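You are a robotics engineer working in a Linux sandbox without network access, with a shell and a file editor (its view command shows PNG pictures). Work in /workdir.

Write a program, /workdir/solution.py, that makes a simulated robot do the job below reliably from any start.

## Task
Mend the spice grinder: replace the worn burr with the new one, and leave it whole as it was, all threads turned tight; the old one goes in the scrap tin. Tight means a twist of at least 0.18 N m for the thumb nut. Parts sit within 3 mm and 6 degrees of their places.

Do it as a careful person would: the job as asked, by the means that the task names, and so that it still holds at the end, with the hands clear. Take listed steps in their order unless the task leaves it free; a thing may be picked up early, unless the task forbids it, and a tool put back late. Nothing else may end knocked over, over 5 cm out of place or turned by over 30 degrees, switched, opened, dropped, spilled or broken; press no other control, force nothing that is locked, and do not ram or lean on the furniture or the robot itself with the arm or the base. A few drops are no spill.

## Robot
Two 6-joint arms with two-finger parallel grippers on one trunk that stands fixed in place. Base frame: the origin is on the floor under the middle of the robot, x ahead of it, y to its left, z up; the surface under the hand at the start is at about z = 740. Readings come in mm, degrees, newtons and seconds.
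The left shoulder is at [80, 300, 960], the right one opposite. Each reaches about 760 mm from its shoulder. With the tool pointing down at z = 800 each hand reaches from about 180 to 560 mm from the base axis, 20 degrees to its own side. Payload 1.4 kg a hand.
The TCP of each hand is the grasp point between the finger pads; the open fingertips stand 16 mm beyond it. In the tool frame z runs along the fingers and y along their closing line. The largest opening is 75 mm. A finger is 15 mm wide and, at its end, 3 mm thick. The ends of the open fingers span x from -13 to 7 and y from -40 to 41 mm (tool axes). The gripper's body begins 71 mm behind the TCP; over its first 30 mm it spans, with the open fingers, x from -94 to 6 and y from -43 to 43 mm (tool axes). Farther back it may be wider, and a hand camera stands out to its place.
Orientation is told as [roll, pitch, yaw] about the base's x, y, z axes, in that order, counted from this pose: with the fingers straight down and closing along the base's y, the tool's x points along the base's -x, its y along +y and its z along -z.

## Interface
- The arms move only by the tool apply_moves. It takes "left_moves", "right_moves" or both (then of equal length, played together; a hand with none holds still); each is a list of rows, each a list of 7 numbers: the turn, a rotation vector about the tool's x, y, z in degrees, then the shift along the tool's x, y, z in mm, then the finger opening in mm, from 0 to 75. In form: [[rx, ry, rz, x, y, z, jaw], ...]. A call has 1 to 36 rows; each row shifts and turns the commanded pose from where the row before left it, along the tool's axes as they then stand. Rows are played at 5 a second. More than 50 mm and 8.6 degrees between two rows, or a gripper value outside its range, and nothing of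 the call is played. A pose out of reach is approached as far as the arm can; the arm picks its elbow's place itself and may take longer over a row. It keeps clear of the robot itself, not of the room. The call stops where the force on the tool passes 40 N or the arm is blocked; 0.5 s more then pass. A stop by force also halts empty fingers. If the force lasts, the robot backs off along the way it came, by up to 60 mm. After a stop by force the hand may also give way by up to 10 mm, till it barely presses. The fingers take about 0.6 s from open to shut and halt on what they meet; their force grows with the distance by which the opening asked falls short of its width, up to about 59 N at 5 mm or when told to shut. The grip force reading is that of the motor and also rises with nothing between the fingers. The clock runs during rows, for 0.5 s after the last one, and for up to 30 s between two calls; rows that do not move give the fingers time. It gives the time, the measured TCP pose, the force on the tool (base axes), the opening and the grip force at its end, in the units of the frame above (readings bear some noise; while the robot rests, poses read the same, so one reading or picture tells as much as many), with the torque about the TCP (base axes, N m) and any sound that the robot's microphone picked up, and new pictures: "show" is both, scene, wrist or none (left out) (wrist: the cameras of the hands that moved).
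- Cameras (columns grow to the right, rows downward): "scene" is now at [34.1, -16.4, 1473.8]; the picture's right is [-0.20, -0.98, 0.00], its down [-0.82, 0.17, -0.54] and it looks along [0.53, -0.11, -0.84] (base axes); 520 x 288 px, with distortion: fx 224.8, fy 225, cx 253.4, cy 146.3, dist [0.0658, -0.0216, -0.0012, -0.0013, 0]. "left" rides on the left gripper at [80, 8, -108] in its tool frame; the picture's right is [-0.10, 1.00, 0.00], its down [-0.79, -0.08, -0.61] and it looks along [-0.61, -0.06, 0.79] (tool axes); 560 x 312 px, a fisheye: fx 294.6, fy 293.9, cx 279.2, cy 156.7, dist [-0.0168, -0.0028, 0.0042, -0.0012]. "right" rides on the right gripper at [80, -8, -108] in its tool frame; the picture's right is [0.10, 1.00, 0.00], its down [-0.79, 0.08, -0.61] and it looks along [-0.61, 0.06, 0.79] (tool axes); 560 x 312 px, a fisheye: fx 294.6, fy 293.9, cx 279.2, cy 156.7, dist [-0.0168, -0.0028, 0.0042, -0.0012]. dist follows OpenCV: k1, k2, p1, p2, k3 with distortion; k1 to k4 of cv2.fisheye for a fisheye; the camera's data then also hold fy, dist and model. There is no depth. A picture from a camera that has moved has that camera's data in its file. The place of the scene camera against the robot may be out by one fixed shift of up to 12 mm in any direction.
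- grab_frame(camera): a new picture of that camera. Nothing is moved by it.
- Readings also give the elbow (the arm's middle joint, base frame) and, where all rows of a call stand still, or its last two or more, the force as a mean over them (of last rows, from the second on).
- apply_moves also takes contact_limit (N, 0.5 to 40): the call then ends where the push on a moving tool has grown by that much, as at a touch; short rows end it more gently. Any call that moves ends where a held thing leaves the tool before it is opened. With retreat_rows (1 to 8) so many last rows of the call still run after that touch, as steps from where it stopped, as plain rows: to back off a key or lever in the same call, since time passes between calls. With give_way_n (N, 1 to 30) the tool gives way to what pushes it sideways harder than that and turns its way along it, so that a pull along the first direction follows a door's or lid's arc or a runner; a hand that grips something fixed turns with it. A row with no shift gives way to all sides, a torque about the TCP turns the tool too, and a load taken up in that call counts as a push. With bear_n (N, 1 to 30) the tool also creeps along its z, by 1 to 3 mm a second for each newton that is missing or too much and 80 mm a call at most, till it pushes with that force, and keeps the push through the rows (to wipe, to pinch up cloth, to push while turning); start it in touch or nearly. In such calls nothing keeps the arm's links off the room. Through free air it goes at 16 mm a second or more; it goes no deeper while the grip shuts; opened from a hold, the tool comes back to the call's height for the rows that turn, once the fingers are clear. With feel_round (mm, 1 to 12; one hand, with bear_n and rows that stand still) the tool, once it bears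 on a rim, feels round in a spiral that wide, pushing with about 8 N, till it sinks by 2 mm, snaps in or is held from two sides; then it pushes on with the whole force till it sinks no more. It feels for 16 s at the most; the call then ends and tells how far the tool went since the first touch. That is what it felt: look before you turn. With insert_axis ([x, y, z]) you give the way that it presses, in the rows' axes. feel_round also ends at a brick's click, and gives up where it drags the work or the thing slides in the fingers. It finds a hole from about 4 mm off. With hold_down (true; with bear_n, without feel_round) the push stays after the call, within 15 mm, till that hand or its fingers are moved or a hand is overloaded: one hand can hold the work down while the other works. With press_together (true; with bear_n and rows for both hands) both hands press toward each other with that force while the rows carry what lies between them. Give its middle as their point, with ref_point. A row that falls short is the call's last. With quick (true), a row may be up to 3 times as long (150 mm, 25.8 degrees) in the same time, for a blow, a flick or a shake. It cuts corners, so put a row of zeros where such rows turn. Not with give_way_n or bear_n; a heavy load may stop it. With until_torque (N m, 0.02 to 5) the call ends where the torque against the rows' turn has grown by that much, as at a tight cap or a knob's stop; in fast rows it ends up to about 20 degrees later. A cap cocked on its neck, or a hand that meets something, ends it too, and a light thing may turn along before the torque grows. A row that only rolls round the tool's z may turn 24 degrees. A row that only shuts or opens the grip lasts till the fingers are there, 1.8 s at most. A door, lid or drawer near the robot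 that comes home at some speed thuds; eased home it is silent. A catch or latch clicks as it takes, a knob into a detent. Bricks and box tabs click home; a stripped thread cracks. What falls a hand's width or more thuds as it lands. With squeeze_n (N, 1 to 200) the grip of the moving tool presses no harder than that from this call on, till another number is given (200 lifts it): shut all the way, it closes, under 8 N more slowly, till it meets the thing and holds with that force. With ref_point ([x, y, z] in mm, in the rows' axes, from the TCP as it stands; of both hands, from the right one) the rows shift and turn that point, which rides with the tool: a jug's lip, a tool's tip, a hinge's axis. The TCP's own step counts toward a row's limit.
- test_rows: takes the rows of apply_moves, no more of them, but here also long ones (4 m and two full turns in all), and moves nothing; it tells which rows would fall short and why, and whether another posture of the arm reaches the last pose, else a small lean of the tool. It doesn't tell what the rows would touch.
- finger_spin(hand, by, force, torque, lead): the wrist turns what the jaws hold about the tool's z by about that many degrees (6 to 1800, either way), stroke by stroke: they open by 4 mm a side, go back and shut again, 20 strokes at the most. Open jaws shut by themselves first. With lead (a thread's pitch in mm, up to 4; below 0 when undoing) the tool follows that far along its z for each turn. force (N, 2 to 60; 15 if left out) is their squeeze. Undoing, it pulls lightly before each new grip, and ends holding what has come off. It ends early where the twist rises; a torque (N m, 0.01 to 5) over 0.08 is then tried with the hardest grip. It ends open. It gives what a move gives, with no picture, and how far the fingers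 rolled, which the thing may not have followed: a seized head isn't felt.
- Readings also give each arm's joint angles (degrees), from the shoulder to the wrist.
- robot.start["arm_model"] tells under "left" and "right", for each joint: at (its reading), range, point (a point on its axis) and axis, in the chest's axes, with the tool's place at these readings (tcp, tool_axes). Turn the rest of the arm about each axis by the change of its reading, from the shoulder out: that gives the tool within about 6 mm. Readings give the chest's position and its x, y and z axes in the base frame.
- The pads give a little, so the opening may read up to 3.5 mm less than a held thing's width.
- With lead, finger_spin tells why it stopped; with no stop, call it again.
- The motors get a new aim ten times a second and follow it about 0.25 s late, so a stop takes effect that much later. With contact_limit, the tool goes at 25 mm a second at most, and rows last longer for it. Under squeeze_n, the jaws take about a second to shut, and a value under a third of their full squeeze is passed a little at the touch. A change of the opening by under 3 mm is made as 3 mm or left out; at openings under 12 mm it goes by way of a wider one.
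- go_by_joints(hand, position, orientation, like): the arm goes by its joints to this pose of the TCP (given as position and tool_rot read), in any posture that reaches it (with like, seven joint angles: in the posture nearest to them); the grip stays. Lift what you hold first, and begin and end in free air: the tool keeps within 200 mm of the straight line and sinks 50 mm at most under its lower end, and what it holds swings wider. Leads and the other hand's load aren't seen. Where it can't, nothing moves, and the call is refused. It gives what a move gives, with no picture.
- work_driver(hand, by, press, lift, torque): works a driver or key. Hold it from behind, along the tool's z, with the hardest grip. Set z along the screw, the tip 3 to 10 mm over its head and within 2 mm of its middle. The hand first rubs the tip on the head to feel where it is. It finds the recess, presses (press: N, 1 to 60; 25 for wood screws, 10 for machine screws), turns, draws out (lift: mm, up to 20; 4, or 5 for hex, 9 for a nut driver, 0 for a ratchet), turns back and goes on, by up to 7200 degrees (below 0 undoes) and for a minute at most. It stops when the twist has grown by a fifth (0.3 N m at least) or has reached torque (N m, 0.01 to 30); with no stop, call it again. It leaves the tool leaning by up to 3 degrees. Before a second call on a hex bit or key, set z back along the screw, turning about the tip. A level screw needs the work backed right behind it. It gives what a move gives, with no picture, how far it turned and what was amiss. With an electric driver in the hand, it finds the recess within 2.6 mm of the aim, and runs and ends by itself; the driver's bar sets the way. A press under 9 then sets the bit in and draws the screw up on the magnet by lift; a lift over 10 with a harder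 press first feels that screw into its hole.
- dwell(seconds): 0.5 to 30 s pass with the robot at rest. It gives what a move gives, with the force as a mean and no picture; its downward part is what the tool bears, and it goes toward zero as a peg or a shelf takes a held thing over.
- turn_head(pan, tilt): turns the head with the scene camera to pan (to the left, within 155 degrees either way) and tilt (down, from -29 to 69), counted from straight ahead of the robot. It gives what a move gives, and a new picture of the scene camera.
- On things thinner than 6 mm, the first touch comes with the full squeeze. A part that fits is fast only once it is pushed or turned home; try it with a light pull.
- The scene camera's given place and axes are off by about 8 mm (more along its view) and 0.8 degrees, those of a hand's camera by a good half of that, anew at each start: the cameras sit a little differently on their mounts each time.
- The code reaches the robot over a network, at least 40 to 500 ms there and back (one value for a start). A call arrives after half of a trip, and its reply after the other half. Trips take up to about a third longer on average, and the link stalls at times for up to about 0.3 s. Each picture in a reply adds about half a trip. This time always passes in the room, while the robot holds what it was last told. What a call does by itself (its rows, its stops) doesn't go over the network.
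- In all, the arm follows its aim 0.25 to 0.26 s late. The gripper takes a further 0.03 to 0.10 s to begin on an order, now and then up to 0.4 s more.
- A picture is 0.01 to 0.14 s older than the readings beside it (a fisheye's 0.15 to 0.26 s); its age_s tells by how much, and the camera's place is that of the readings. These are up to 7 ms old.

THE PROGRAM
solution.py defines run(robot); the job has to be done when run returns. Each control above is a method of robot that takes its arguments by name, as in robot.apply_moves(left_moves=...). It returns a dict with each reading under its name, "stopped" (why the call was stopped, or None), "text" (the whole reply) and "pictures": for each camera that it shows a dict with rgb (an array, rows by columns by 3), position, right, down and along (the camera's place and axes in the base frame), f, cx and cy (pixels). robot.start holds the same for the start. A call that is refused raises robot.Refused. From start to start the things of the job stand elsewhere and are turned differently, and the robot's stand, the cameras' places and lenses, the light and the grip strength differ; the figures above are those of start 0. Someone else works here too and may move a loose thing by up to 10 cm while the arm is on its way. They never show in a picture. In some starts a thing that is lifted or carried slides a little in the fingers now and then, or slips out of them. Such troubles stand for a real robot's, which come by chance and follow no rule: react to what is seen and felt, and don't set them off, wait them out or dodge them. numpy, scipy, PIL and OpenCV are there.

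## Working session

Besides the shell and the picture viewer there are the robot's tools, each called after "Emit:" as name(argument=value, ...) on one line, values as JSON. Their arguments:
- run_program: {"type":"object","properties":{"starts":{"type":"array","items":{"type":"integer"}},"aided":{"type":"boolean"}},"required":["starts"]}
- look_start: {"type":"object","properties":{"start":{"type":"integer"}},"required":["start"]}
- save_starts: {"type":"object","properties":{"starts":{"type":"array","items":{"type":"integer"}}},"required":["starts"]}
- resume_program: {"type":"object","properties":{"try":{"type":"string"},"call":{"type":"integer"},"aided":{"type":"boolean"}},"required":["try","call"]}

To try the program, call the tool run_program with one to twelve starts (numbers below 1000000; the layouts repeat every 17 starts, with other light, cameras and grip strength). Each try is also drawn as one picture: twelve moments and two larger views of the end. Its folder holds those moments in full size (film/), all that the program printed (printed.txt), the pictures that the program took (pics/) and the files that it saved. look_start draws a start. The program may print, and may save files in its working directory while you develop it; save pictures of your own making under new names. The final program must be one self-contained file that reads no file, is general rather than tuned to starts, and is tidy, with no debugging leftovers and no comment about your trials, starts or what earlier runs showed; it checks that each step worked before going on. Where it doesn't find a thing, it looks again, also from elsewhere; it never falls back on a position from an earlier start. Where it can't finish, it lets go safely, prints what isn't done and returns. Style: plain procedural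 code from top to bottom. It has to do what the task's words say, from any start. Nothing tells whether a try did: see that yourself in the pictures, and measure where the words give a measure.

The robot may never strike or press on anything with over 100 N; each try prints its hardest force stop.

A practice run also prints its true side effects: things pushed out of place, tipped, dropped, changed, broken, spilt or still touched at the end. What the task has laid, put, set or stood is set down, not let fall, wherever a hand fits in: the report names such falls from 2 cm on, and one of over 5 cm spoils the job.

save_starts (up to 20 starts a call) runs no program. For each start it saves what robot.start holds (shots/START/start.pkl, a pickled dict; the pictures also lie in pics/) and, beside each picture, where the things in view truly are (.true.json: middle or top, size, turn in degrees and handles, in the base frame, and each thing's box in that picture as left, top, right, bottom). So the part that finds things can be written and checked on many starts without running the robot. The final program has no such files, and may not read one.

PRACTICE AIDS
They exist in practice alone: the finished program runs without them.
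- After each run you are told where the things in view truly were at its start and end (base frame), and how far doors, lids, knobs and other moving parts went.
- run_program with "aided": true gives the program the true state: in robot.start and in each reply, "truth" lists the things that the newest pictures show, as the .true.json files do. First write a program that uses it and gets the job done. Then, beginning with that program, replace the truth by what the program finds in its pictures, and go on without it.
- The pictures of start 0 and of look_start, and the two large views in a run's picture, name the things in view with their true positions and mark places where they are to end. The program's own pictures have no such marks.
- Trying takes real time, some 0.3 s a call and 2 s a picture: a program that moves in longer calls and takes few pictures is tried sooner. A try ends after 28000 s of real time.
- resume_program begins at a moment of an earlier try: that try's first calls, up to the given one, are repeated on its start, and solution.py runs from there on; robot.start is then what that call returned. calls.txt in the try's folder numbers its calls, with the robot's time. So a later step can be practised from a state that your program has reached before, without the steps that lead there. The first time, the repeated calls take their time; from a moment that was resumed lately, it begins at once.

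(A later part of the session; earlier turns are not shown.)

```bash
cd /workdir; for f in vis arm parts find way see hand job; do diff -u dev_1800/$f.py dev/$f.py; done
```

```text
--- dev_1800/arm.py	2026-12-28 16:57:34.477136652 +0000
+++ dev/arm.py	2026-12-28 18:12:39.649603700 +0000
@@ -107,7 +107,9 @@
 
 
 def play(arm, aims, rest=0, **options):
-    """Sends the tool's aim through these poses, one a row, and takes the readings."""
+    """Sends the tool's aim through these poses, one a row, and takes the readings.
+
+    Where the arm falls short while it only stands, its aim keeps its place and takes the turn that the tool has."""
     poses = [arm.aim]
     for aim in aims:
         poses += line(poses[-1], aim, 48, 8.4)
@@ -120,13 +122,16 @@
         arm.aim, arm.q = batch[-1], backward(arm.hand, read_pose(arm.reply, arm.hand))
         arm.width = arm.reply[arm.hand + "_grip_width"]
         dbg.trace(arm, rows, first + 36 >= len(poses), backward(arm.hand, arm.aim))
-        short = "out of reach" in arm.reply["text"]
+        short = "".join(said for said in arm.reply["text"].splitlines() if "out of reach" in said)
+        if short and not aims:
+            log("STILL SHORT", short)
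+            arm.aim, short = frame(arm.aim[:3, 3], read_pose(arm.reply, arm.hand)[:3, :3]), ""
         if short:
             arm.missed.append(tool_pose(arm, backward(arm.hand, poses[-1])))
         if short or arm.reply["stopped"]:
             log("STOPPED", arm.reply["stopped"], arm.reply["text"][-400:].replace("\n", " | "))
             arm.aim = read_pose(arm.reply, arm.hand)
-            raise Trouble(arm.reply["stopped"] or "the arm fell short")
+            raise Trouble(arm.reply["stopped"] or short)
 
 
 def force(arm):
@@ -157,6 +162,14 @@
         arm.bias += sure * (late - np.clip(0.5 * late, -0.15, 0.15))
 
 
+def relax(arm):
+    """Where the arm strains against something, aims its joints no farther from where they are than friction holds."""
+    if np.linalg.norm(gap(arm.aim, read_pose(arm.reply, arm.hand))[3:]) > 2.4:
+        lead, slack = backward(arm.hand, arm.aim) - arm.q - arm.bias, 0.5 * friction(arm.q)
+        play(arm, [forward(arm.hand, arm.q + arm.bias + np.clip(lead, -slack, slack))], 1)
+        log("  relaxed", lead, gap(arm.aim, read_pose(arm.reply, arm.hand)), force(arm))
+
+
 def move(arm, T, step=5, **options):
     follow(arm, line(tool_pose(arm), T, step), **options)
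 
--- dev_1800/find.py	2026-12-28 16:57:34.480607414 +0000
+++ dev/find.py	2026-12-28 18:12:39.654609143 +0000
@@ -108,8 +108,8 @@
     return yaws if name == "grinder" else yaws[:12]
 
 
-def best_pose(shape, turns, spots, views, maps, spread):
-    """Tries the shape in each orientation round each spot. Gives the pose that fits best, and how well from 0 to 1."""
+def likely_poses(shape, turns, spots, views, maps):
+    """Tries the shape in each orientation round each spot, and gives the poses that promise most."""
     points, tried = corners(shape), []
     steps = np.linspace(-1, 1, 13) * (12 + 0.15 * np.ptp(points, axis=0).max())
     shifts = np.array([(x, y, 0) for x in steps for y in steps])
@@ -123,12 +123,17 @@
                 T = frame(shifts[match.argmax()]) @ T
                 placed.append((match.max() * edge_match(shape, T, views) ** 2, T))
         tried += [(promise * 0.8 ** rank, T) for rank, (promise, T) in enumerate(sorted(placed, key=lambda one: -one[0]))]
+    return [T for promise, T in sorted(tried, key=lambda one: -one[0])[:12]]
+
+
+def best_pose(shape, trials, views, maps):
+    """Fits the shape to the views from each of these poses. Gives the pose that fits best, and how well from 0 to 1."""
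     fits = [(np.eye(4), 0.0)]
-    for first, T in sorted(tried, key=lambda one: -one[0])[:12]:
-        pivot = apply(T, points.mean(0))
-        T = refine(shape, T, spread, views, pivot)[0]
+    for T in trials:
+        pivot = apply(T, corners(shape).mean(0))
+        T = refine(shape, T, doubt([4, 4, 2], [3, 3, 8]), views, pivot)[0]
         counts = [len(visible(shape, T, view)) for view in views]
         share = sum(count * refine(shape, T, doubt(2.5, 1), [view], pivot)[1] for view, count in zip(views, counts)) / (sum(counts) + 1)
         fits.append((T, np.sqrt(share * max(colour_match(shape, T, views, maps)[0], 0))))
-        log("    try %.2f -> share %.2f all %.2f" % (first, share, fits[-1][1]), T[:3, 3], T[:3, 2])
+        log("    try share %.2f all %.2f" % (share, fits[-1][1]), T[:3, 3], T[:3, 2])
     return max(fits, key=lambda fit: fit[1])
--- dev_1800/way.py	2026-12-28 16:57:34.480646224 +0000
+++ dev/way.py	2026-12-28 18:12:39.650862941 +0000
@@ -115,10 +115,8 @@
             return way
 
 
-def travel(arm, bench, goal):
-    """Goes to a pose by the lowest way that stays clear of the things on the table."""
-    if not reachable(arm, goal, 0):
-        raise Trouble("a place is out of the arm's reach")
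+def clear_way(arm, bench, goal):
+    """Poses along the lowest way to a pose that stays clear of the things on the table, or None."""
     start = tool_pose(arm)
     far = abs(bearing(arm, goal[:3, 3]) - bearing(arm, start[:3, 3])) > 12
     points, others = hand_points(arm), things(bench)
@@ -131,5 +129,14 @@
                 across = [T for A, B in zip(stops, stops[1:]) for T in by_joints(arm, A, B)]
                 if is_free(arm, bench, across, margin, spare) and all(room(points, T, others) > 2 for T in out[2:] + back[2:]):
                     log("  travel", margin, int(level), len(via), goal[:3, 3], len(out), len(across), len(back))
-                    return follow(arm, out[1:] + across + back[::-1][1:], 5)
-    raise Trouble("there is no clear way for the hand")
+                    return out[1:] + across + back[::-1][1:]
+    return None
+
+
+def travel(arm, bench, goal):
+    if not reachable(arm, goal, 0):
+        raise Trouble("a place is out of the arm's reach")
+    way = clear_way(arm, bench, goal)
+    if not way:
+        raise Trouble("there is no clear way for the hand")
+    follow(arm, way, 5)
--- dev_1800/see.py	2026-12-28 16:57:34.480165394 +0000
+++ dev/see.py	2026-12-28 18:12:39.651642451 +0000
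@@ -19,8 +19,9 @@
 def look_from(arm, bench, goals):
     """A view from the first of these poses that is free, as a list that is empty where none is."""
     for goal in goals:
-        if promising(arm, goal, 3) and is_free(arm, bench, [goal], 15):
-            travel(arm, bench, goal)
+        way = promising(arm, goal, 3) and is_free(arm, bench, [goal], 15) and clear_way(arm, bench, goal)
+        if way:
+            follow(arm, way, 5)
             return [look(arm)]
     return []
 
@@ -123,15 +124,19 @@
 
 def behind_grinder(bench, p):
     """Whether a place is as far back as the leaflet stands, with its misleading pictures of the parts."""
-    return bench.grinder is not None and p[0] > bench.grinder[0, 3] + 95
+    by_holder = any(apart(p, bench.places[name][:3, 3]) < 70 for name in FLOOR if name in bench.places)
+    return bench.grinder is not None and p[0] > bench.grinder[0, 3] + 95 and not by_holder
 
 
-def recognise(bench, name, views, near=None, ruled_out=()):
-    """Looks for a thing in the views, near a point or all over the table. Gives its pose and how well it fits."""
+def recognise(bench, name, views, guess=None, ruled_out=()):
+    """Looks for a thing in the views, near a guessed pose or all over the table. Gives its pose and how well it fits."""
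+    if not views:
+        return np.eye(4), 0.0
     shape = grinder_shape(bench) if name == "grinder" else SHAPE[name]
+    near = None if guess is None else middle(name, guess)
     views = [behind(view, things(bench, [name])) for view in views]
     maps = [likeness(view, colours_of(shape)) for view in views]
-    spots = [p for p in likely_spots(shape, views, maps) if all(apart(p, other) > 30 for other in ruled_out)] if views else []
+    spots = [p for p in likely_spots(shape, views, maps) if all(apart(p, other) > 30 for other in ruled_out)]
     if near is None:
         spots = [p for p in spots if not behind_grinder(bench, p)][:4] + [p for p in spots if behind_grinder(bench, p)][:2]
     else:
@@ -142,7 +147,8 @@
         ledges = [(40, 72)] + [(12, 102)] * (name == "nut" and bench.fitted[-1:] == ["ring"])
         tops = apply(bench.grinder, [(0, 0, SEAT[name])] + [(x, y, z) for r, z in ledges for x in (-r, r) for y in (-r, r)])
         spots += [p for p in tops if near is None or apart(p, near) < 70]
-    T, fit = best_pose(shape, resting_turns(name), spots, views, maps, doubt([4, 4, 2], [3, 3, 8]))
+    trials = likely_poses(shape, resting_turns(name), spots, views, maps) + [guess] * (guess is not None)
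+    T, fit = best_pose(shape, trials, views, maps)
     dbg.draws(views, shape, T, "%s %.2f" % (name, fit))
     log("  recognise", name, round(fit, 2), T[:3, 3], T[:3, 2], round(yaw_of(T)))
     return (T if name in SEAT else on_table(T)), fit
@@ -165,13 +171,19 @@
     return upright(grinder @ frame([0, 0, SEAT[name]]))
 
 
+def keep_place(bench, name, T):
+    """Keeps a loose thing's pose; that of a round part which still stands, with the turn that it last had."""
+    turned = bench.yaws[name] - yaw_of(T) if name in bench.yaws and tilt_of(T) < 9 else 0
+    bench.places[name] = T @ frame(R=turn("z", turned))
+
+
 def note(bench, name, T):
     """Keeps where a thing was seen: in its seat on the grinder, or loose."""
     off = gap(T, seat_pose(bench.grinder, name)) if name in SEAT else np.full(6, np.inf)
     if np.linalg.norm(off[:2]) < 9 and -4 < off[2] < (14 if name == "nut" else 3) and (name == "nut" or tilt_of(T) < 9):
         bench.fitted.append(name)
     else:
-        bench.places[name] = T
+        keep_place(bench, name, T)
 
 
 def waist_edge(T, view):
@@ -210,14 +222,13 @@
         T, fit = recognise(bench, name, views, None, ruled_out)
         ruled_out.append(middle(name, T))
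         if fit > (0.56 if behind_grinder(bench, ruled_out[-1]) else 0.25):
-            bench.places[name] = T
-            near = close_views(arm, bench, ruled_out[-1])
-            del bench.places[name]
-            T, fit = recognise(bench, name, near, ruled_out[-1])
+            supposed = SimpleNamespace(grinder=bench.grinder, fitted=bench.fitted, places={**bench.places, name: T})
+            near = close_views(arm, supposed, ruled_out[-1])
+            T, fit = recognise(bench, name, near, T)
             if fit > 0.45:
                 note(bench, name, way_up(name, T, near, dark_bore) if name == "nut" and abs(T[2, 2]) > 0.7 else T)
                 if name == "ring" and name in bench.places:
-                    bench.places[name] = way_up(name, T, near, waist_edge)
+                    keep_place(bench, name, way_up(name, T, near, waist_edge))
                 return True
     return False
 
--- dev_1800/hand.py	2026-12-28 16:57:34.481617435 +0000
+++ dev/hand.py	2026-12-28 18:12:39.650051640 +0000
@@ -46,7 +46,9 @@
 
 def let_go(arm, spare=14):
     """Opens the fingers by that much, or by less where their backs meet something that they would drag along."""
-    arm.jaw, arm.held, arm.bias = min(75, arm.span + spare), None, arm.empty_bias
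+    arm.bias = arm.empty_bias
+    relax(arm)
+    arm.jaw, arm.held = min(75, arm.span + spare), None
     play(arm, [], 2)
     if arm.width < arm.jaw - 2:
         log("  fingers blocked", arm.width, arm.jaw)
@@ -64,9 +66,11 @@
 
 
 def forget(bench, name):
-    """Marks a thing as one that has to be looked for."""
+    """Marks a thing as one that has to be looked for. The turn of a round part is kept, as its outline does not tell it."""
     for thing in ["board", name] if name == "new burr" else [name]:
-        bench.places.pop(thing, None)
+        place = bench.places.pop(thing, None)
+        if place is not None and thing in ("ring", "hopper"):
+            bench.yaws[thing] = yaw_of(place)
         bench.fitted = [part for part in bench.fitted if part != thing]
         bench.lost = [other for other in bench.lost if other != thing] + [thing]
 
--- dev_1800/job.py	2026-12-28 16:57:34.483105546 +0000
+++ dev/job.py	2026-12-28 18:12:39.651787581 +0000
@@ -162,7 +162,7 @@
     travel(arm, bench, raised(tin_pose(arm, bench), 45))
     bench.places["tin"] = on_table(see_part(bench, "tin", check_held(arm), 0.3))
     laid = release(arm, bench, tin_pose(arm, bench), 10)
-    bench.places[name], fit = recognise(bench, name, [see_tin(arm, bench)], middle(name, laid))
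+    bench.places[name], fit = recognise(bench, name, [see_tin(arm, bench)], laid)
     if fit < 0.25 or not in_tin(bench, name):
         raise Trouble("the %s does not show in the tin" % name, name)
 
@@ -308,6 +308,7 @@
             firm = firm + 1 if net > TIGHT and height < 1.2 else 0
             dbg.state(arm, "screw %d left %d net %.2f" % (len(heights), left, net))
             if firm == 2 or (firm and net > TIGHT + 0.08):
+                print("The nut is turned to %.2f N m." % net)
                 let_go(arm)
                 move(arm, raised(tool, 35), 8)
                 return
@@ -406,8 +407,8 @@
 def run(robot):
     robot = dbg.Counting(robot)
     arm = new_arm(robot, "right")
-    bench = SimpleNamespace(grinder=None, fitted=["worn burr", "ring", "hopper", "crank", "nut"], places={}, lost=[],
-                            nut_in_hopper=False, pourings=0)
+    bench = SimpleNamespace(grinder=None, fitted=["worn burr", "ring", "hopper", "crank", "nut"], places={}, yaws={},
+                            lost=[], nut_in_hopper=False, pourings=0)
     persist(new_arm(robot, "left"), bench, rise, "left hand")
     work(arm, bench, list(STEPS))
 
```

```bash
cd /workdir; cat dev/build.py; python3 dev/build.py /workdir/builds/cand.py; wc builds/cand.py; sed -n 1,480p builds/cand.py
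```

```text
"""Joins the modules into the one-file program."""
import re,sys,ast
ORDER=[('vis','Seeing: camera models, convex solids and fitting their outlines to edges'),('arm','Moving the arm'),('parts','The shapes of the hand and of the things'),
       ('find','Finding things by their colours'),('way','Clear ways for the hand'),('see','Looking at the grinder and its parts'),('hand','Taking parts and setting them down'),('job','The job')]
imports=[];body=[]
for name,title in ORDER:
    lines=[]
    for l in open('/workdir/dev/%s.py'%name).read().split('\n'):
        t=l.strip()
        if re.match(r'(from \S+ )?import ',l):
            if l.split()[1] not in [n for n,_ in ORDER]+['dbg']: imports.append(l)
        elif not t.startswith(('dbg.','log(','robot = dbg.')): lines.append(l)
    body.append('# %s\n\n%s\n'%((' '+title+' ').center(110,'-'),'\n'.join(lines).strip('\n')))
text='\n\n'.join(body)
text=text.replace('''    work(arm, bench, list(STEPS))


def work(arm, bench, steps):
''','''    steps = list(STEPS)
''')
std=sorted(i for i in imports if i.split()[1] in('types','functools','itertools'));other=sorted((i for i in imports if i not in std),key=lambda i:(i.startswith('from'),i))
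head=open('/workdir/dev/head.txt').read()
text=head+'\n'+'\n'.join(std)+'\n\n'+'\n'.join(other)+'\n\n'+text
ast.parse(text);assert 'dbg' not in text and ' log(' not in text
open(sys.argv[1] if len(sys.argv)>1 else '/workdir/solution.py','w').write(text)
print(len(text.split('\n')),'lines')
1901 lines
 1900 12528 90807 builds/cand.py
"""Mends the spice grinder with the right hand: takes it apart, swaps the burr and puts it together again.

All places come from the hand's camera, by fitting the known shapes of the things to the edges in its pictures.
Poses are 4 x 4 matrices in the base frame, in mm; angles are in degrees. "arm" holds what is known about the arm
and its load, "bench" what is known about the things on the table.
"""

from functools import lru_cache
from itertools import product
from types import SimpleNamespace

import cv2
import numpy as np
from scipy.optimize import least_squares
from scipy.spatial import ConvexHull
from scipy.spatial.transform import Rotation

# ------------------ Seeing: camera models, convex solids and fitting their outlines to edges ------------------

def frame(p=(0, 0, 0), R=np.eye(3)):
    T = np.eye(4)
    T[:3, :3], T[:3, 3] = R, p
    return T


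def turn(axis, degrees):
    return Rotation.from_euler(axis, degrees, degrees=True).as_matrix()


def apply(T, points):
    return np.asarray(points, float) @ T[:3, :3].T + T[:3, 3]


def unit(v):
    v = np.asarray(v, float)
    return v / np.maximum(np.linalg.norm(v, axis=-1, keepdims=True), 1e-9)


inv = np.linalg.inv


def camera_pose(pic):
    axes = np.column_stack([pic["right"], pic["down"], pic["along"]])
    return frame(pic["position"], Rotation.from_matrix(axes).as_matrix())


def project(pic, X):
    """Pixels of points given in the camera's frame."""
    k = pic["dist"]
    x, y, z = X[..., 0], X[..., 1], X[..., 2]
    if pic["model"] == "fisheye":
        rho = np.maximum(np.hypot(x, y), 1e-9)
        t = np.arctan2(rho, z)
        t2 = np.minimum(t * t, 2.0)
        s = t * (1 + t2 * (k[0] + t2 * (k[1] + t2 * (k[2] + t2 * k[3])))) / rho
        u, v = x * s, y * s
    else:
        x, y = x / np.maximum(z, 1e-3), y / np.maximum(z, 1e-3)
        r2 = np.minimum(x * x + y * y, 2.5)
        s = 1 + r2 * (k[0] + r2 * (k[1] + r2 * k[4]))
        u = x * s + 2 * k[2] * x * y + k[3] * (r2 + 2 * x * x)
        v = y * s + 2 * k[3] * x * y + k[2] * (r2 + 2 * y * y)
    return np.stack([pic["cx"] + pic["f"] * u, pic["cy"] + pic["fy"] * v], -1)


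def solid(points, colour, creases=True):
    """A convex piece: its bounding planes, and its edges with the two faces that meet there."""
    hull = ConvexHull(points)
    planes = hull.equations
    edges = [(np.delete(hull.simplices[i], k), i, j)
             for i, row in enumerate(hull.neighbors) for k, j in enumerate(row)
             if i < j and planes[i, :3] @ planes[j, :3] < 0.99999]
    ends = hull.points[np.array([e[0] for e in edges])]
    first, second = planes[[e[1] for e in edges], :3], planes[[e[2] for e in edges], :3]
    middle = (hull.min_bound + hull.max_bound) / 2
    return dict(a=ends[:, 0], b=ends[:, 1], n1=first, n2=second, colour=colour,
                faces=hull.points[hull.simplices],
                sharp=((first * second).sum(1) < 0.5) & creases,
                planes=np.unique(planes.round(5), axis=0), middle=middle,
                radius=np.linalg.norm(hull.points - middle, axis=1).max())


def lathe(profile, colour, at=(0, 0), creases=True, sides=40):
    t = np.arange(sides) * 2 * np.pi / sides
    points = [np.column_stack([at[0] + r * np.cos(t), at[1] + r * np.sin(t), np.full(sides, z)])
              for r, z in profile]
    return solid(np.vstack(points), colour, creases)


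def block(low, high, colour, rounding=0.0, creases=True):
    points = []
    steps = np.radians([0, 30, 60, 90])
    octant = np.array([[np.cos(a) * np.cos(b), np.sin(a) * np.cos(b), np.sin(b)] for a in steps for b in steps])
    for side in np.ndindex(2, 2, 2):
        sign = 2 * np.array(side) - 1
        points.append(np.where(side, high, low) + sign * rounding * (octant - 1))
    return solid(np.unique(np.vstack(points).round(4), axis=0), colour, creases)


def hidden(points, eye, solids):
    """Which points lie behind one of the solids as seen from the eye (all in the solids' frame)."""
    way = eye - points
    length = np.linalg.norm(way, axis=1)
    way = way / length[:, None]
    out = np.zeros(len(points), bool)
    for s in solids:
        near = np.flatnonzero(np.linalg.norm(np.cross(s["middle"] - points, way), axis=1) < s["radius"])
        normals, offsets = s["planes"][:, :3], s["planes"][:, 3] + 0.15
        slope = way[near] @ normals.T
        slope[np.abs(slope) < 1e-9] = 1e-9
        t = -(points[near] @ normals.T + offsets) / slope
        enter = np.maximum(np.where(slope < 0, t, -1e9).max(1), 0)
        leave = np.minimum(np.where(slope > 0, t, 1e9).min(1), length[near])
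        out[near] |= enter < leave
    return out


def outline(solids, eye, spacing=0.012):
    """Points along the edges that can show from the eye: place, direction, outward normal, colour."""
    found = []
    for index, s in enumerate(solids):
        if s["colour"] is None:
            continue
        front1, front2 = (((eye - s["a"]) * s[n]).sum(1) > 0 for n in ("n1", "n2"))
        rim = front1 != front2
        use = np.flatnonzero(rim | (front1 & front2 & s["sharp"]))
        a, d = s["a"][use], s["b"][use] - s["a"][use]
        angle = np.linalg.norm(np.cross(unit(a - eye), unit(a + d - eye)), axis=1)
        total = np.concatenate([[0], np.cumsum(angle)])
        marks = np.arange(spacing / 2, total[-1], spacing)
        k = np.searchsorted(total, marks) - 1
        place = a[k] + d[k] * ((marks - total[k]) / angle[k])[:, None]
        found.append(np.column_stack([place, unit(d[k]), unit(s["n1"] + s["n2"])[use][k],
                                      np.where(rim[use][k], s["colour"], 0), np.full(len(k), index)]))
    return np.vstack(found)


def sample(image, uv):
    shape = uv.shape[:-1]
    flat = uv.reshape(shape[0], -1, 2).astype(np.float32)
    return cv2.remap(image, flat[..., 0], flat[..., 1], cv2.INTER_CUBIC,
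                     borderMode=cv2.BORDER_REPLICATE).reshape(*shape, -1)


GREEN, BRASS, STEEL, WHITE, DARK, RED, PALE, WOOD, BORE, OTHER = range(1, 11)
TONES = np.array([[0.33, 0.33, 0.33], [1.0, -1.0, 0.0], [0.5, 0.5, -1.0]], np.float32)


def tones(pic, blur):
    """The picture as brightness and two colour differences, smoothed."""
    if ("tones", blur) not in pic:
        planes = cv2.GaussianBlur(pic["rgb"].astype(np.float32), (0, 0), blur)
        pic["tones", blur] = planes @ TONES.T
    return pic["tones", blur]


def moved(T, step, pivot):
    """T after a shift (mm) and a turn (degrees) about the pivot, both in the outer frame's axes."""
    R = Rotation.from_rotvec(step[3:], degrees=True).as_matrix()
    return frame(pivot + step[:3] - R @ pivot, R) @ T


def visible(solids, T, view, spacing=0.012):
    """The outline of the solids at T that the view can see."""
    pic, C, others = view
    eye = apply(inv(T), C[:3, 3])
    marks = outline(solids, eye, spacing)
    X = apply(inv(C) @ T, marks[:, :3])
    uv = project(pic, X)
    height, width = pic["rgb"].shape[:2]
    marks = marks[(X[:, 2] > 5) & (uv > 3).all(1) & (uv < [width - 4, height - 4]).all(1)]
    marks = marks[~hidden(marks[:, :3], eye, solids)]
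    for other, place in others:
        marks = marks[~hidden(apply(inv(place) @ T, marks[:, :3]), apply(inv(place), C[:3, 3]), other)]
    way = unit(marks[:, :3] - eye)
    aside = unit(np.cross(way, marks[:, 3:6]))
    aside *= np.sign((aside * marks[:, 6:9]).sum(1))[:, None]
    beyond = eye + 3 * (marks[:, :3] + 0.8 * aside - eye)
    for colour in np.unique(marks[marks[:, 9] > 0, 9]):
        alike = np.flatnonzero(marks[:, 9] == colour)
        marks[alike[hidden(beyond[alike], eye, [s for s in solids if s["colour"] == colour])], 9] = 0
    return marks


def in_picture(marks, T, view):
    """Pixels of outline points, with their tangents and outward normals there."""
    pic, C = view[:2]
    M = inv(C) @ T
    uv = project(pic, apply(M, marks[:, :3]))
    along = unit(project(pic, apply(M, marks[:, :3] + 0.2 * marks[:, 3:6])) - uv)
    normal = along[:, ::-1] * [1, -1]
    outward = project(pic, apply(M, marks[:, :3] + 0.2 * marks[:, 6:9])) - uv
    return uv, along, normal * np.where((normal * outward).sum(1) < 0, -1, 1)[:, None]


def edge_strength(inner, outer):
    """How much a step from the inner to the outer colour looks like an edge."""
    level = 0.5 * (inner[..., 0] + outer[..., 0]) + 30
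    step = np.linalg.norm(outer - inner, axis=-1) / level
    return step ** 2 / (step ** 2 + 0.12 ** 2)


def edges_near(pic, uv, along, normal, reach):
    """Along each normal: the offsets of the edges within reach, and how well each fits."""
    s = np.arange(-reach - 2, reach + 2.01, 0.5)
    line = uv[:, None] + s[None, :, None] * normal[:, None]
    image = tones(pic, 0.6)
    profile = sum(sample(image, line + k * along[:, None]) for k in (-1.5, 0, 1.5)) / 3
    slope = np.linalg.norm(profile[:, 5:-1] - profile[:, 1:-5], axis=2)
    before, here, after = slope[:, :-2], slope[:, 1:-1], slope[:, 2:]
    peak = (here > before) & (here >= after)
    shift = 0.25 * (before - after) / np.minimum(before - 2 * here + after, -1e-6)
    strength = edge_strength(profile[:, 1:-7], profile[:, 7:-1]) * peak
    return s[4:-4] + np.clip(shift, -0.3, 0.3), strength


def refine(solids, T0, spread, views, pivot=None, start=None, widths=(3, 2, 1.3, 0.8, 0.6)):
    """Fits the pose of the solids to the edges in the views, starting from a belief about it.

    spread is the covariance of that belief (mm and degrees about the pivot).
    Returns the pose, the share of the outline that lies on edges, and the covariance of the pose."""
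    pivot = T0[:3, 3] if pivot is None else pivot
    x = np.zeros(6) if start is None else np.array(start, float)
    belief = inv(spread)
    info, share = belief, 0.0
    for width in widths:
        T = moved(T0, x, pivot)
        seen = []
        for view in views:
            marks = visible(solids, T, view)
            if len(marks):
                uv, along, normal = in_picture(marks, T, view)
                seen.append((view, marks, uv, normal, *edges_near(view[0], uv, along, normal, 2.5 * width + 1)))
        if not seen:
            return T, 0.0, spread
        for _ in range(4):
            poses = [moved(T0, x + d, pivot) for d in np.vstack([np.zeros(6), 0.01 * np.eye(6)])]
            info, pull, hits, count = belief.copy(), -belief @ x, 0.0, 0
            for view, marks, uv, normal, offset, strength in seen:
                d = [((project(view[0], apply(inv(view[1]) @ P, marks[:, :3])) - uv) * normal).sum(1) for P in poses]
                J = (np.array(d[1:]) - d[0]).T / 0.01
                miss = offset - d[0][:, None]
                like = strength * np.exp(-0.5 * (miss / width) ** 2)
                total = like.sum(1)
                weight = total / (total + 0.15) * np.where(marks[:, 9] > 0, 1, 0.3) / (2 * width) ** 2
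                info += J.T @ (J * weight[:, None])
                pull += J.T @ (weight * (like * miss).sum(1) / (total + 1e-9))
                hits, count = hits + like.max(1)[marks[:, 9] > 0].sum(), count + (marks[:, 9] > 0).sum()
            x += np.linalg.solve(info, pull)
            share = hits / max(count, 1)
    return moved(T0, x, pivot), share, inv(info)


def search(solids, T0, spread, views, pivot=None, tries=4000, keep=4):
    """Like refine, for a vague belief: tries many poses and refines the best few."""
    pivot = T0[:3, 3] if pivot is None else pivot
    root = np.linalg.cholesky(spread)
    random = np.random.default_rng(0)
    seen = [(view, visible(solids, T0, view, 0.03)) for view in views]
    seen = [(view, marks[marks[:, 9] > 0]) for view, marks in seen if (marks[:, 9] > 0).any()]
    if not seen:
        return T0, 0.0, spread

    def scores(z, blur):
        x = z @ root.T
        R = Rotation.from_rotvec(x[:, 3:], degrees=True).as_matrix()
        total, count = 0, 0
        for view, marks in seen:
            pic, C = view[:2]
            points = (apply(T0, marks[:, :3]) - pivot) @ R.transpose(0, 2, 1) + (pivot + x[:, :3])[:, None]
            uv = project(pic, apply(inv(C), points))
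            gap = 1.2 * blur * in_picture(marks, T0, view)[2]
            image = tones(pic, blur)
            total = total + edge_strength(sample(image, uv - gap), sample(image, uv + gap)).sum(1)
            count += len(marks)
        return total / count - 0.002 * (z * z).sum(1)

    z = 1.2 * random.standard_normal((tries, 6))
    for blur, jitter in ((3.0, 0.3), (2.0, 0.15), (1.4, 0.07)):
        z = z[np.argsort(-scores(z, blur))[:tries // 100]]
        z = np.vstack([z, np.repeat(z, 40, axis=0) + jitter * random.standard_normal((40 * len(z), 6))])
    z = z[np.argsort(-scores(z, 1.0))]
    picked = [z[0]]
    for candidate in z[1:400]:
        if len(picked) < keep and min(np.linalg.norm(candidate - p) for p in picked) > 0.8:
            picked.append(candidate)
    fits = [refine(solids, T0, spread, views, pivot, root @ p) for p in picked]
    return max(fits, key=lambda fit: fit[1])


def doubt(shift, tilt):
    return np.diag(np.concatenate([np.broadcast_to(shift, 3), np.broadcast_to(tilt, 3)]).astype(float) ** 2)


# ----------------------------------------------- Moving the arm -----------------------------------------------

DOWN = np.diag([-1.0, 1.0, -1.0])
JOINT_RANGE = np.array([[-148, 173], [-88, 118], [29, 175], [-88, 88], [2, 178], [-118, 118]], float)
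WRIST = np.array([-44.0, 0.0, -166.3])
UPPER_ARM, FOREARM = np.array([0.0, 0.0, 264.0]), np.array([245.0, 0.0, 60.0])
HAND_CORNERS = np.array([(x, y, z) for x, front in ((-90, -50), (0, -20)) for y in (-50, 50) for z in (-170, front)])
# The x of the front and the z of the top of the beam that carries the arms.
BEAM = np.array([150, 830])


class Trouble(Exception):
    """A step did not work. Its arguments say why, and which things have to be looked for anew."""


def shoulder(hand):
    side = 1 if hand == "right" else -1
    return side, np.array([60.0, -300.0 * side, 960.0])


def forward(hand, q):
    """The tool's pose at these joint angles."""
    side, base = shoulder(hand)
    tilt = turn("y", q[1] + q[2] + q[3] - 180)
    wrist = tilt @ turn("x", -side * (q[4] - 90)) @ turn("z", -side * q[5])
    p = [20, 0, 0] + turn("y", q[1]) @ UPPER_ARM + turn("y", q[1] + q[2] - 90) @ FOREARM
    p += tilt @ [0, 0, -74] + wrist @ WRIST
    swing = turn("z", side * q[0])
    return frame(base + swing @ p, swing @ wrist @ DOWN)


def backward(hand, T):
    """The joint angles for a pose of the tool, or None if it is out of reach."""
    side, base = shoulder(hand)
    wrist = apply(T, WRIST) - base
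    swing = np.degrees(np.arctan2(wrist[1], wrist[0]))
    tilt, lean, roll = Rotation.from_matrix(turn("z", -swing) @ T[:3, :3] @ DOWN).as_euler("YXZ", degrees=True)
    x, _, z = turn("z", -swing) @ wrist + turn("y", tilt) @ [0, 0, 74] - [20, 0, 0]
    upper, fore = np.linalg.norm(UPPER_ARM), np.linalg.norm(FOREARM)
    cosine = (x * x + z * z - upper ** 2 - fore ** 2) / (2 * upper * fore)
    if abs(cosine) > 1:
        return None
    bend = np.arccos(cosine)
    lift = np.degrees(np.arctan2(x, z) - np.arctan2(fore * np.sin(bend), upper + fore * cosine))
    elbow = np.degrees(bend + np.arctan2(FOREARM[2], FOREARM[0]))
    return np.array([side * swing, lift, elbow, tilt + 180 - lift - elbow, 90 - side * lean, -side * roll])


def read_pose(reply, hand):
    R = Rotation.from_euler("xyz", reply[hand + "_tool_rot"], degrees=True).as_matrix()
    return frame(reply[hand + "_position"], R @ DOWN)


def new_arm(robot, hand):
    """What is known about the arm: its aim and readings, their errors, and what it holds."""
    aim = read_pose(robot.start, hand)
    return SimpleNamespace(robot=robot, hand=hand, reply=robot.start, aim=aim, q=backward(hand, aim),
                           jaw=75.0, width=robot.start[hand + "_grip_width"], held=None, grip=None, span=None,
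                           side=np.ones(6), bias=np.zeros(6), empty_bias=None, offset=np.zeros(6), shift=np.zeros(3),
                           missed=[], eye=inv(aim) @ camera_pose(robot.start["pictures"][hand]))


def tool_pose(arm, q=None):
    """Where the tool truly is at these readings."""
    return frame(arm.shift) @ forward(arm.hand, (arm.q if q is None else q) + arm.offset)


def readings_for(arm, T):
    q = backward(arm.hand, frame(-arm.shift) @ T)
    return None if q is None else q - arm.offset


def reachable(arm, T, margin=5):
    """Whether the joints stay that many degrees inside their range, and the hand clear of the robot's body."""
    q = readings_for(arm, T)
    if q is None or min((q - JOINT_RANGE[:, 0]).min(), (JOINT_RANGE[:, 1] - q).min()) <= margin:
        return False
    eye, from_beam = (T @ arm.eye)[:3, 3], np.maximum(apply(T, HAND_CORNERS)[:, ::2] - BEAM, 0)
    if (eye[0] < 192 + 2 * margin and eye[2] < 940) or np.hypot(*(eye - shoulder(arm.hand)[1])[:2]) < 105:
        return False
    return np.hypot(*from_beam.T).min() > 34 + 2 * margin


def promising(arm, T, margin):
    """Whether a pose is reachable, and well away from those that the arm has fallen short of."""
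    return reachable(arm, T, margin) and all(np.linalg.norm(gap(T, other) / [3, 3, 3, 1, 1, 1]) > 15 for other in arm.missed)


def gap(A, B):
    """The shift and the turn, in the outer frame's axes, that lead from B to A."""
    turned = Rotation.from_matrix(A[:3, :3] @ B[:3, :3].T).as_rotvec(degrees=True)
    return np.concatenate([A[:3, 3] - B[:3, 3], turned])


def line(A, B, step, turn_step=6.5):
    """Poses along the straight way from A to B, without A."""
    way = gap(B, A)
    count = int(max(np.linalg.norm(way[:3]) / step, np.linalg.norm(way[3:]) / turn_step)) + 1
    return [moved(A, way * k / count, A[:3, 3]) for k in range(1, count + 1)]


def friction(q):
    """By how many degrees each joint trails its aim when it turns."""
    return np.array([0.33, max(0.35, 0.65 + 0.95 * np.sin(np.radians(q[1]))), 0.87, 0.72, 0.65, 0.66])


def play(arm, aims, rest=0, **options):
    """Sends the tool's aim through these poses, one a row, and takes the readings.

    Where the arm falls short while it only stands, its aim keeps its place and takes the turn that the tool has."""
    poses = [arm.aim]
    for aim in aims:
        poses += line(poses[-1], aim, 48, 8.4)
    poses += poses[-1:] * rest
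    for first in range(1, len(poses), 36):
        batch = poses[first - 1:first + 36]
        steps = [gap(inv(A) @ B, np.eye(4)).round(6) for A, B in zip(batch, batch[1:])]
        rows = [[*map(float, step[3:]), *map(float, step[:3]), float(arm.jaw)] for step in steps]
        arm.reply = arm.robot.apply_moves(**{arm.hand + "_moves": rows}, **options)
        arm.aim, arm.q = batch[-1], backward(arm.hand, read_pose(arm.reply, arm.hand))
        arm.width = arm.reply[arm.hand + "_grip_width"]
        short = "".join(said for said in arm.reply["text"].splitlines() if "out of reach" in said)
        if short and not aims:
            arm.aim, short = frame(arm.aim[:3, 3], read_pose(arm.reply, arm.hand)[:3, :3]), ""
        if short:
            arm.missed.append(tool_pose(arm, backward(arm.hand, poses[-1])))
        if short or arm.reply["stopped"]:
            arm.aim = read_pose(arm.reply, arm.hand)
            raise Trouble(arm.reply["stopped"] or short)


def force(arm):
    return np.array(arm.reply.get(arm.hand + "_mean force") or arm.reply[arm.hand + "_contact_force"])


def follow(arm, poses, rest=3, free=True):
    """Leads the tool through true poses, aiming each joint ahead by what its friction holds back.

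    After a move through free air, what the joints still lag teaches the sag under the present load."""
    here, before = arm.q.copy(), arm.q
    lead = backward(arm.hand, arm.aim) - here
    run, aims = np.zeros(6), []
    for T in poses:
        if not reachable(arm, T, -2):
            raise Trouble("a place is out of the arm's reach")
        step = readings_for(arm, T) - here
        step[np.abs(step) < 0.06] = 0
        here += step
        arm.side = np.where(step == 0, arm.side, np.sign(step))
        run = np.where(step * run < 0, step, run + step)
        lead = np.where(step == 0, lead, arm.bias + arm.side * friction(here))
        aims.append(forward(arm.hand, np.clip(here + lead, JOINT_RANGE[:, 0] + 0.3, JOINT_RANGE[:, 1] - 0.3)))
    play(arm, aims, rest)
    if free and force(arm)[2] < 5:
        late = np.clip(here - arm.q, -1.5, 1.5)
        sure = (run != 0) & ((np.abs(run) > 1) & (np.abs(arm.q - before) > 0.1) | (late * run < 0))
        arm.bias += sure * (late - np.clip(0.5 * late, -0.15, 0.15))


def relax(arm):
    """Where the arm strains against something, aims its joints no farther from where they are than friction holds."""
    if np.linalg.norm(gap(arm.aim, read_pose(arm.reply, arm.hand))[3:]) > 2.4:
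        lead, slack = backward(arm.hand, arm.aim) - arm.q - arm.bias, 0.5 * friction(arm.q)
        play(arm, [forward(arm.hand, arm.q + arm.bias + np.clip(lead, -slack, slack))], 1)


def move(arm, T, step=5, **options):
    follow(arm, line(tool_pose(arm), T, step), **options)


def settle(arm, T, tolerance, point=(0, 0, 0)):
    """Brings a point of the tool to where it lies at T, creeping with the elbow and the wrist, in free air."""
    if np.linalg.norm(gap(T, tool_pose(arm))[:3]) > 4:
        move(arm, T)
    weight, slack = np.array([1, 1, 0.5]), np.zeros(6)
    for _ in range(6):
        here, before = apply(tool_pose(arm), point), arm.q
        miss = weight * (apply(T, point) - here)
        if np.linalg.norm(miss) < tolerance:
            break
        J = np.array([weight * (apply(tool_pose(arm, arm.q + d), point) - here) for d in 0.1 * np.eye(6)]).T / 0.1
        options = []
        for joints in ([3], [4], [2], [3, 4], [2, 4], [2, 3], [2, 3, 4]):
            step = np.zeros(6)
            step[joints] = np.linalg.solve(J[:, joints].T @ J[:, joints] + 0.5 * np.eye(len(joints)), J[:, joints].T @ miss)
            options.append((np.linalg.norm(J @ step - miss) + 0.15 * len(joints) + 0.2 * (step * arm.side < 0).sum(), step))
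```

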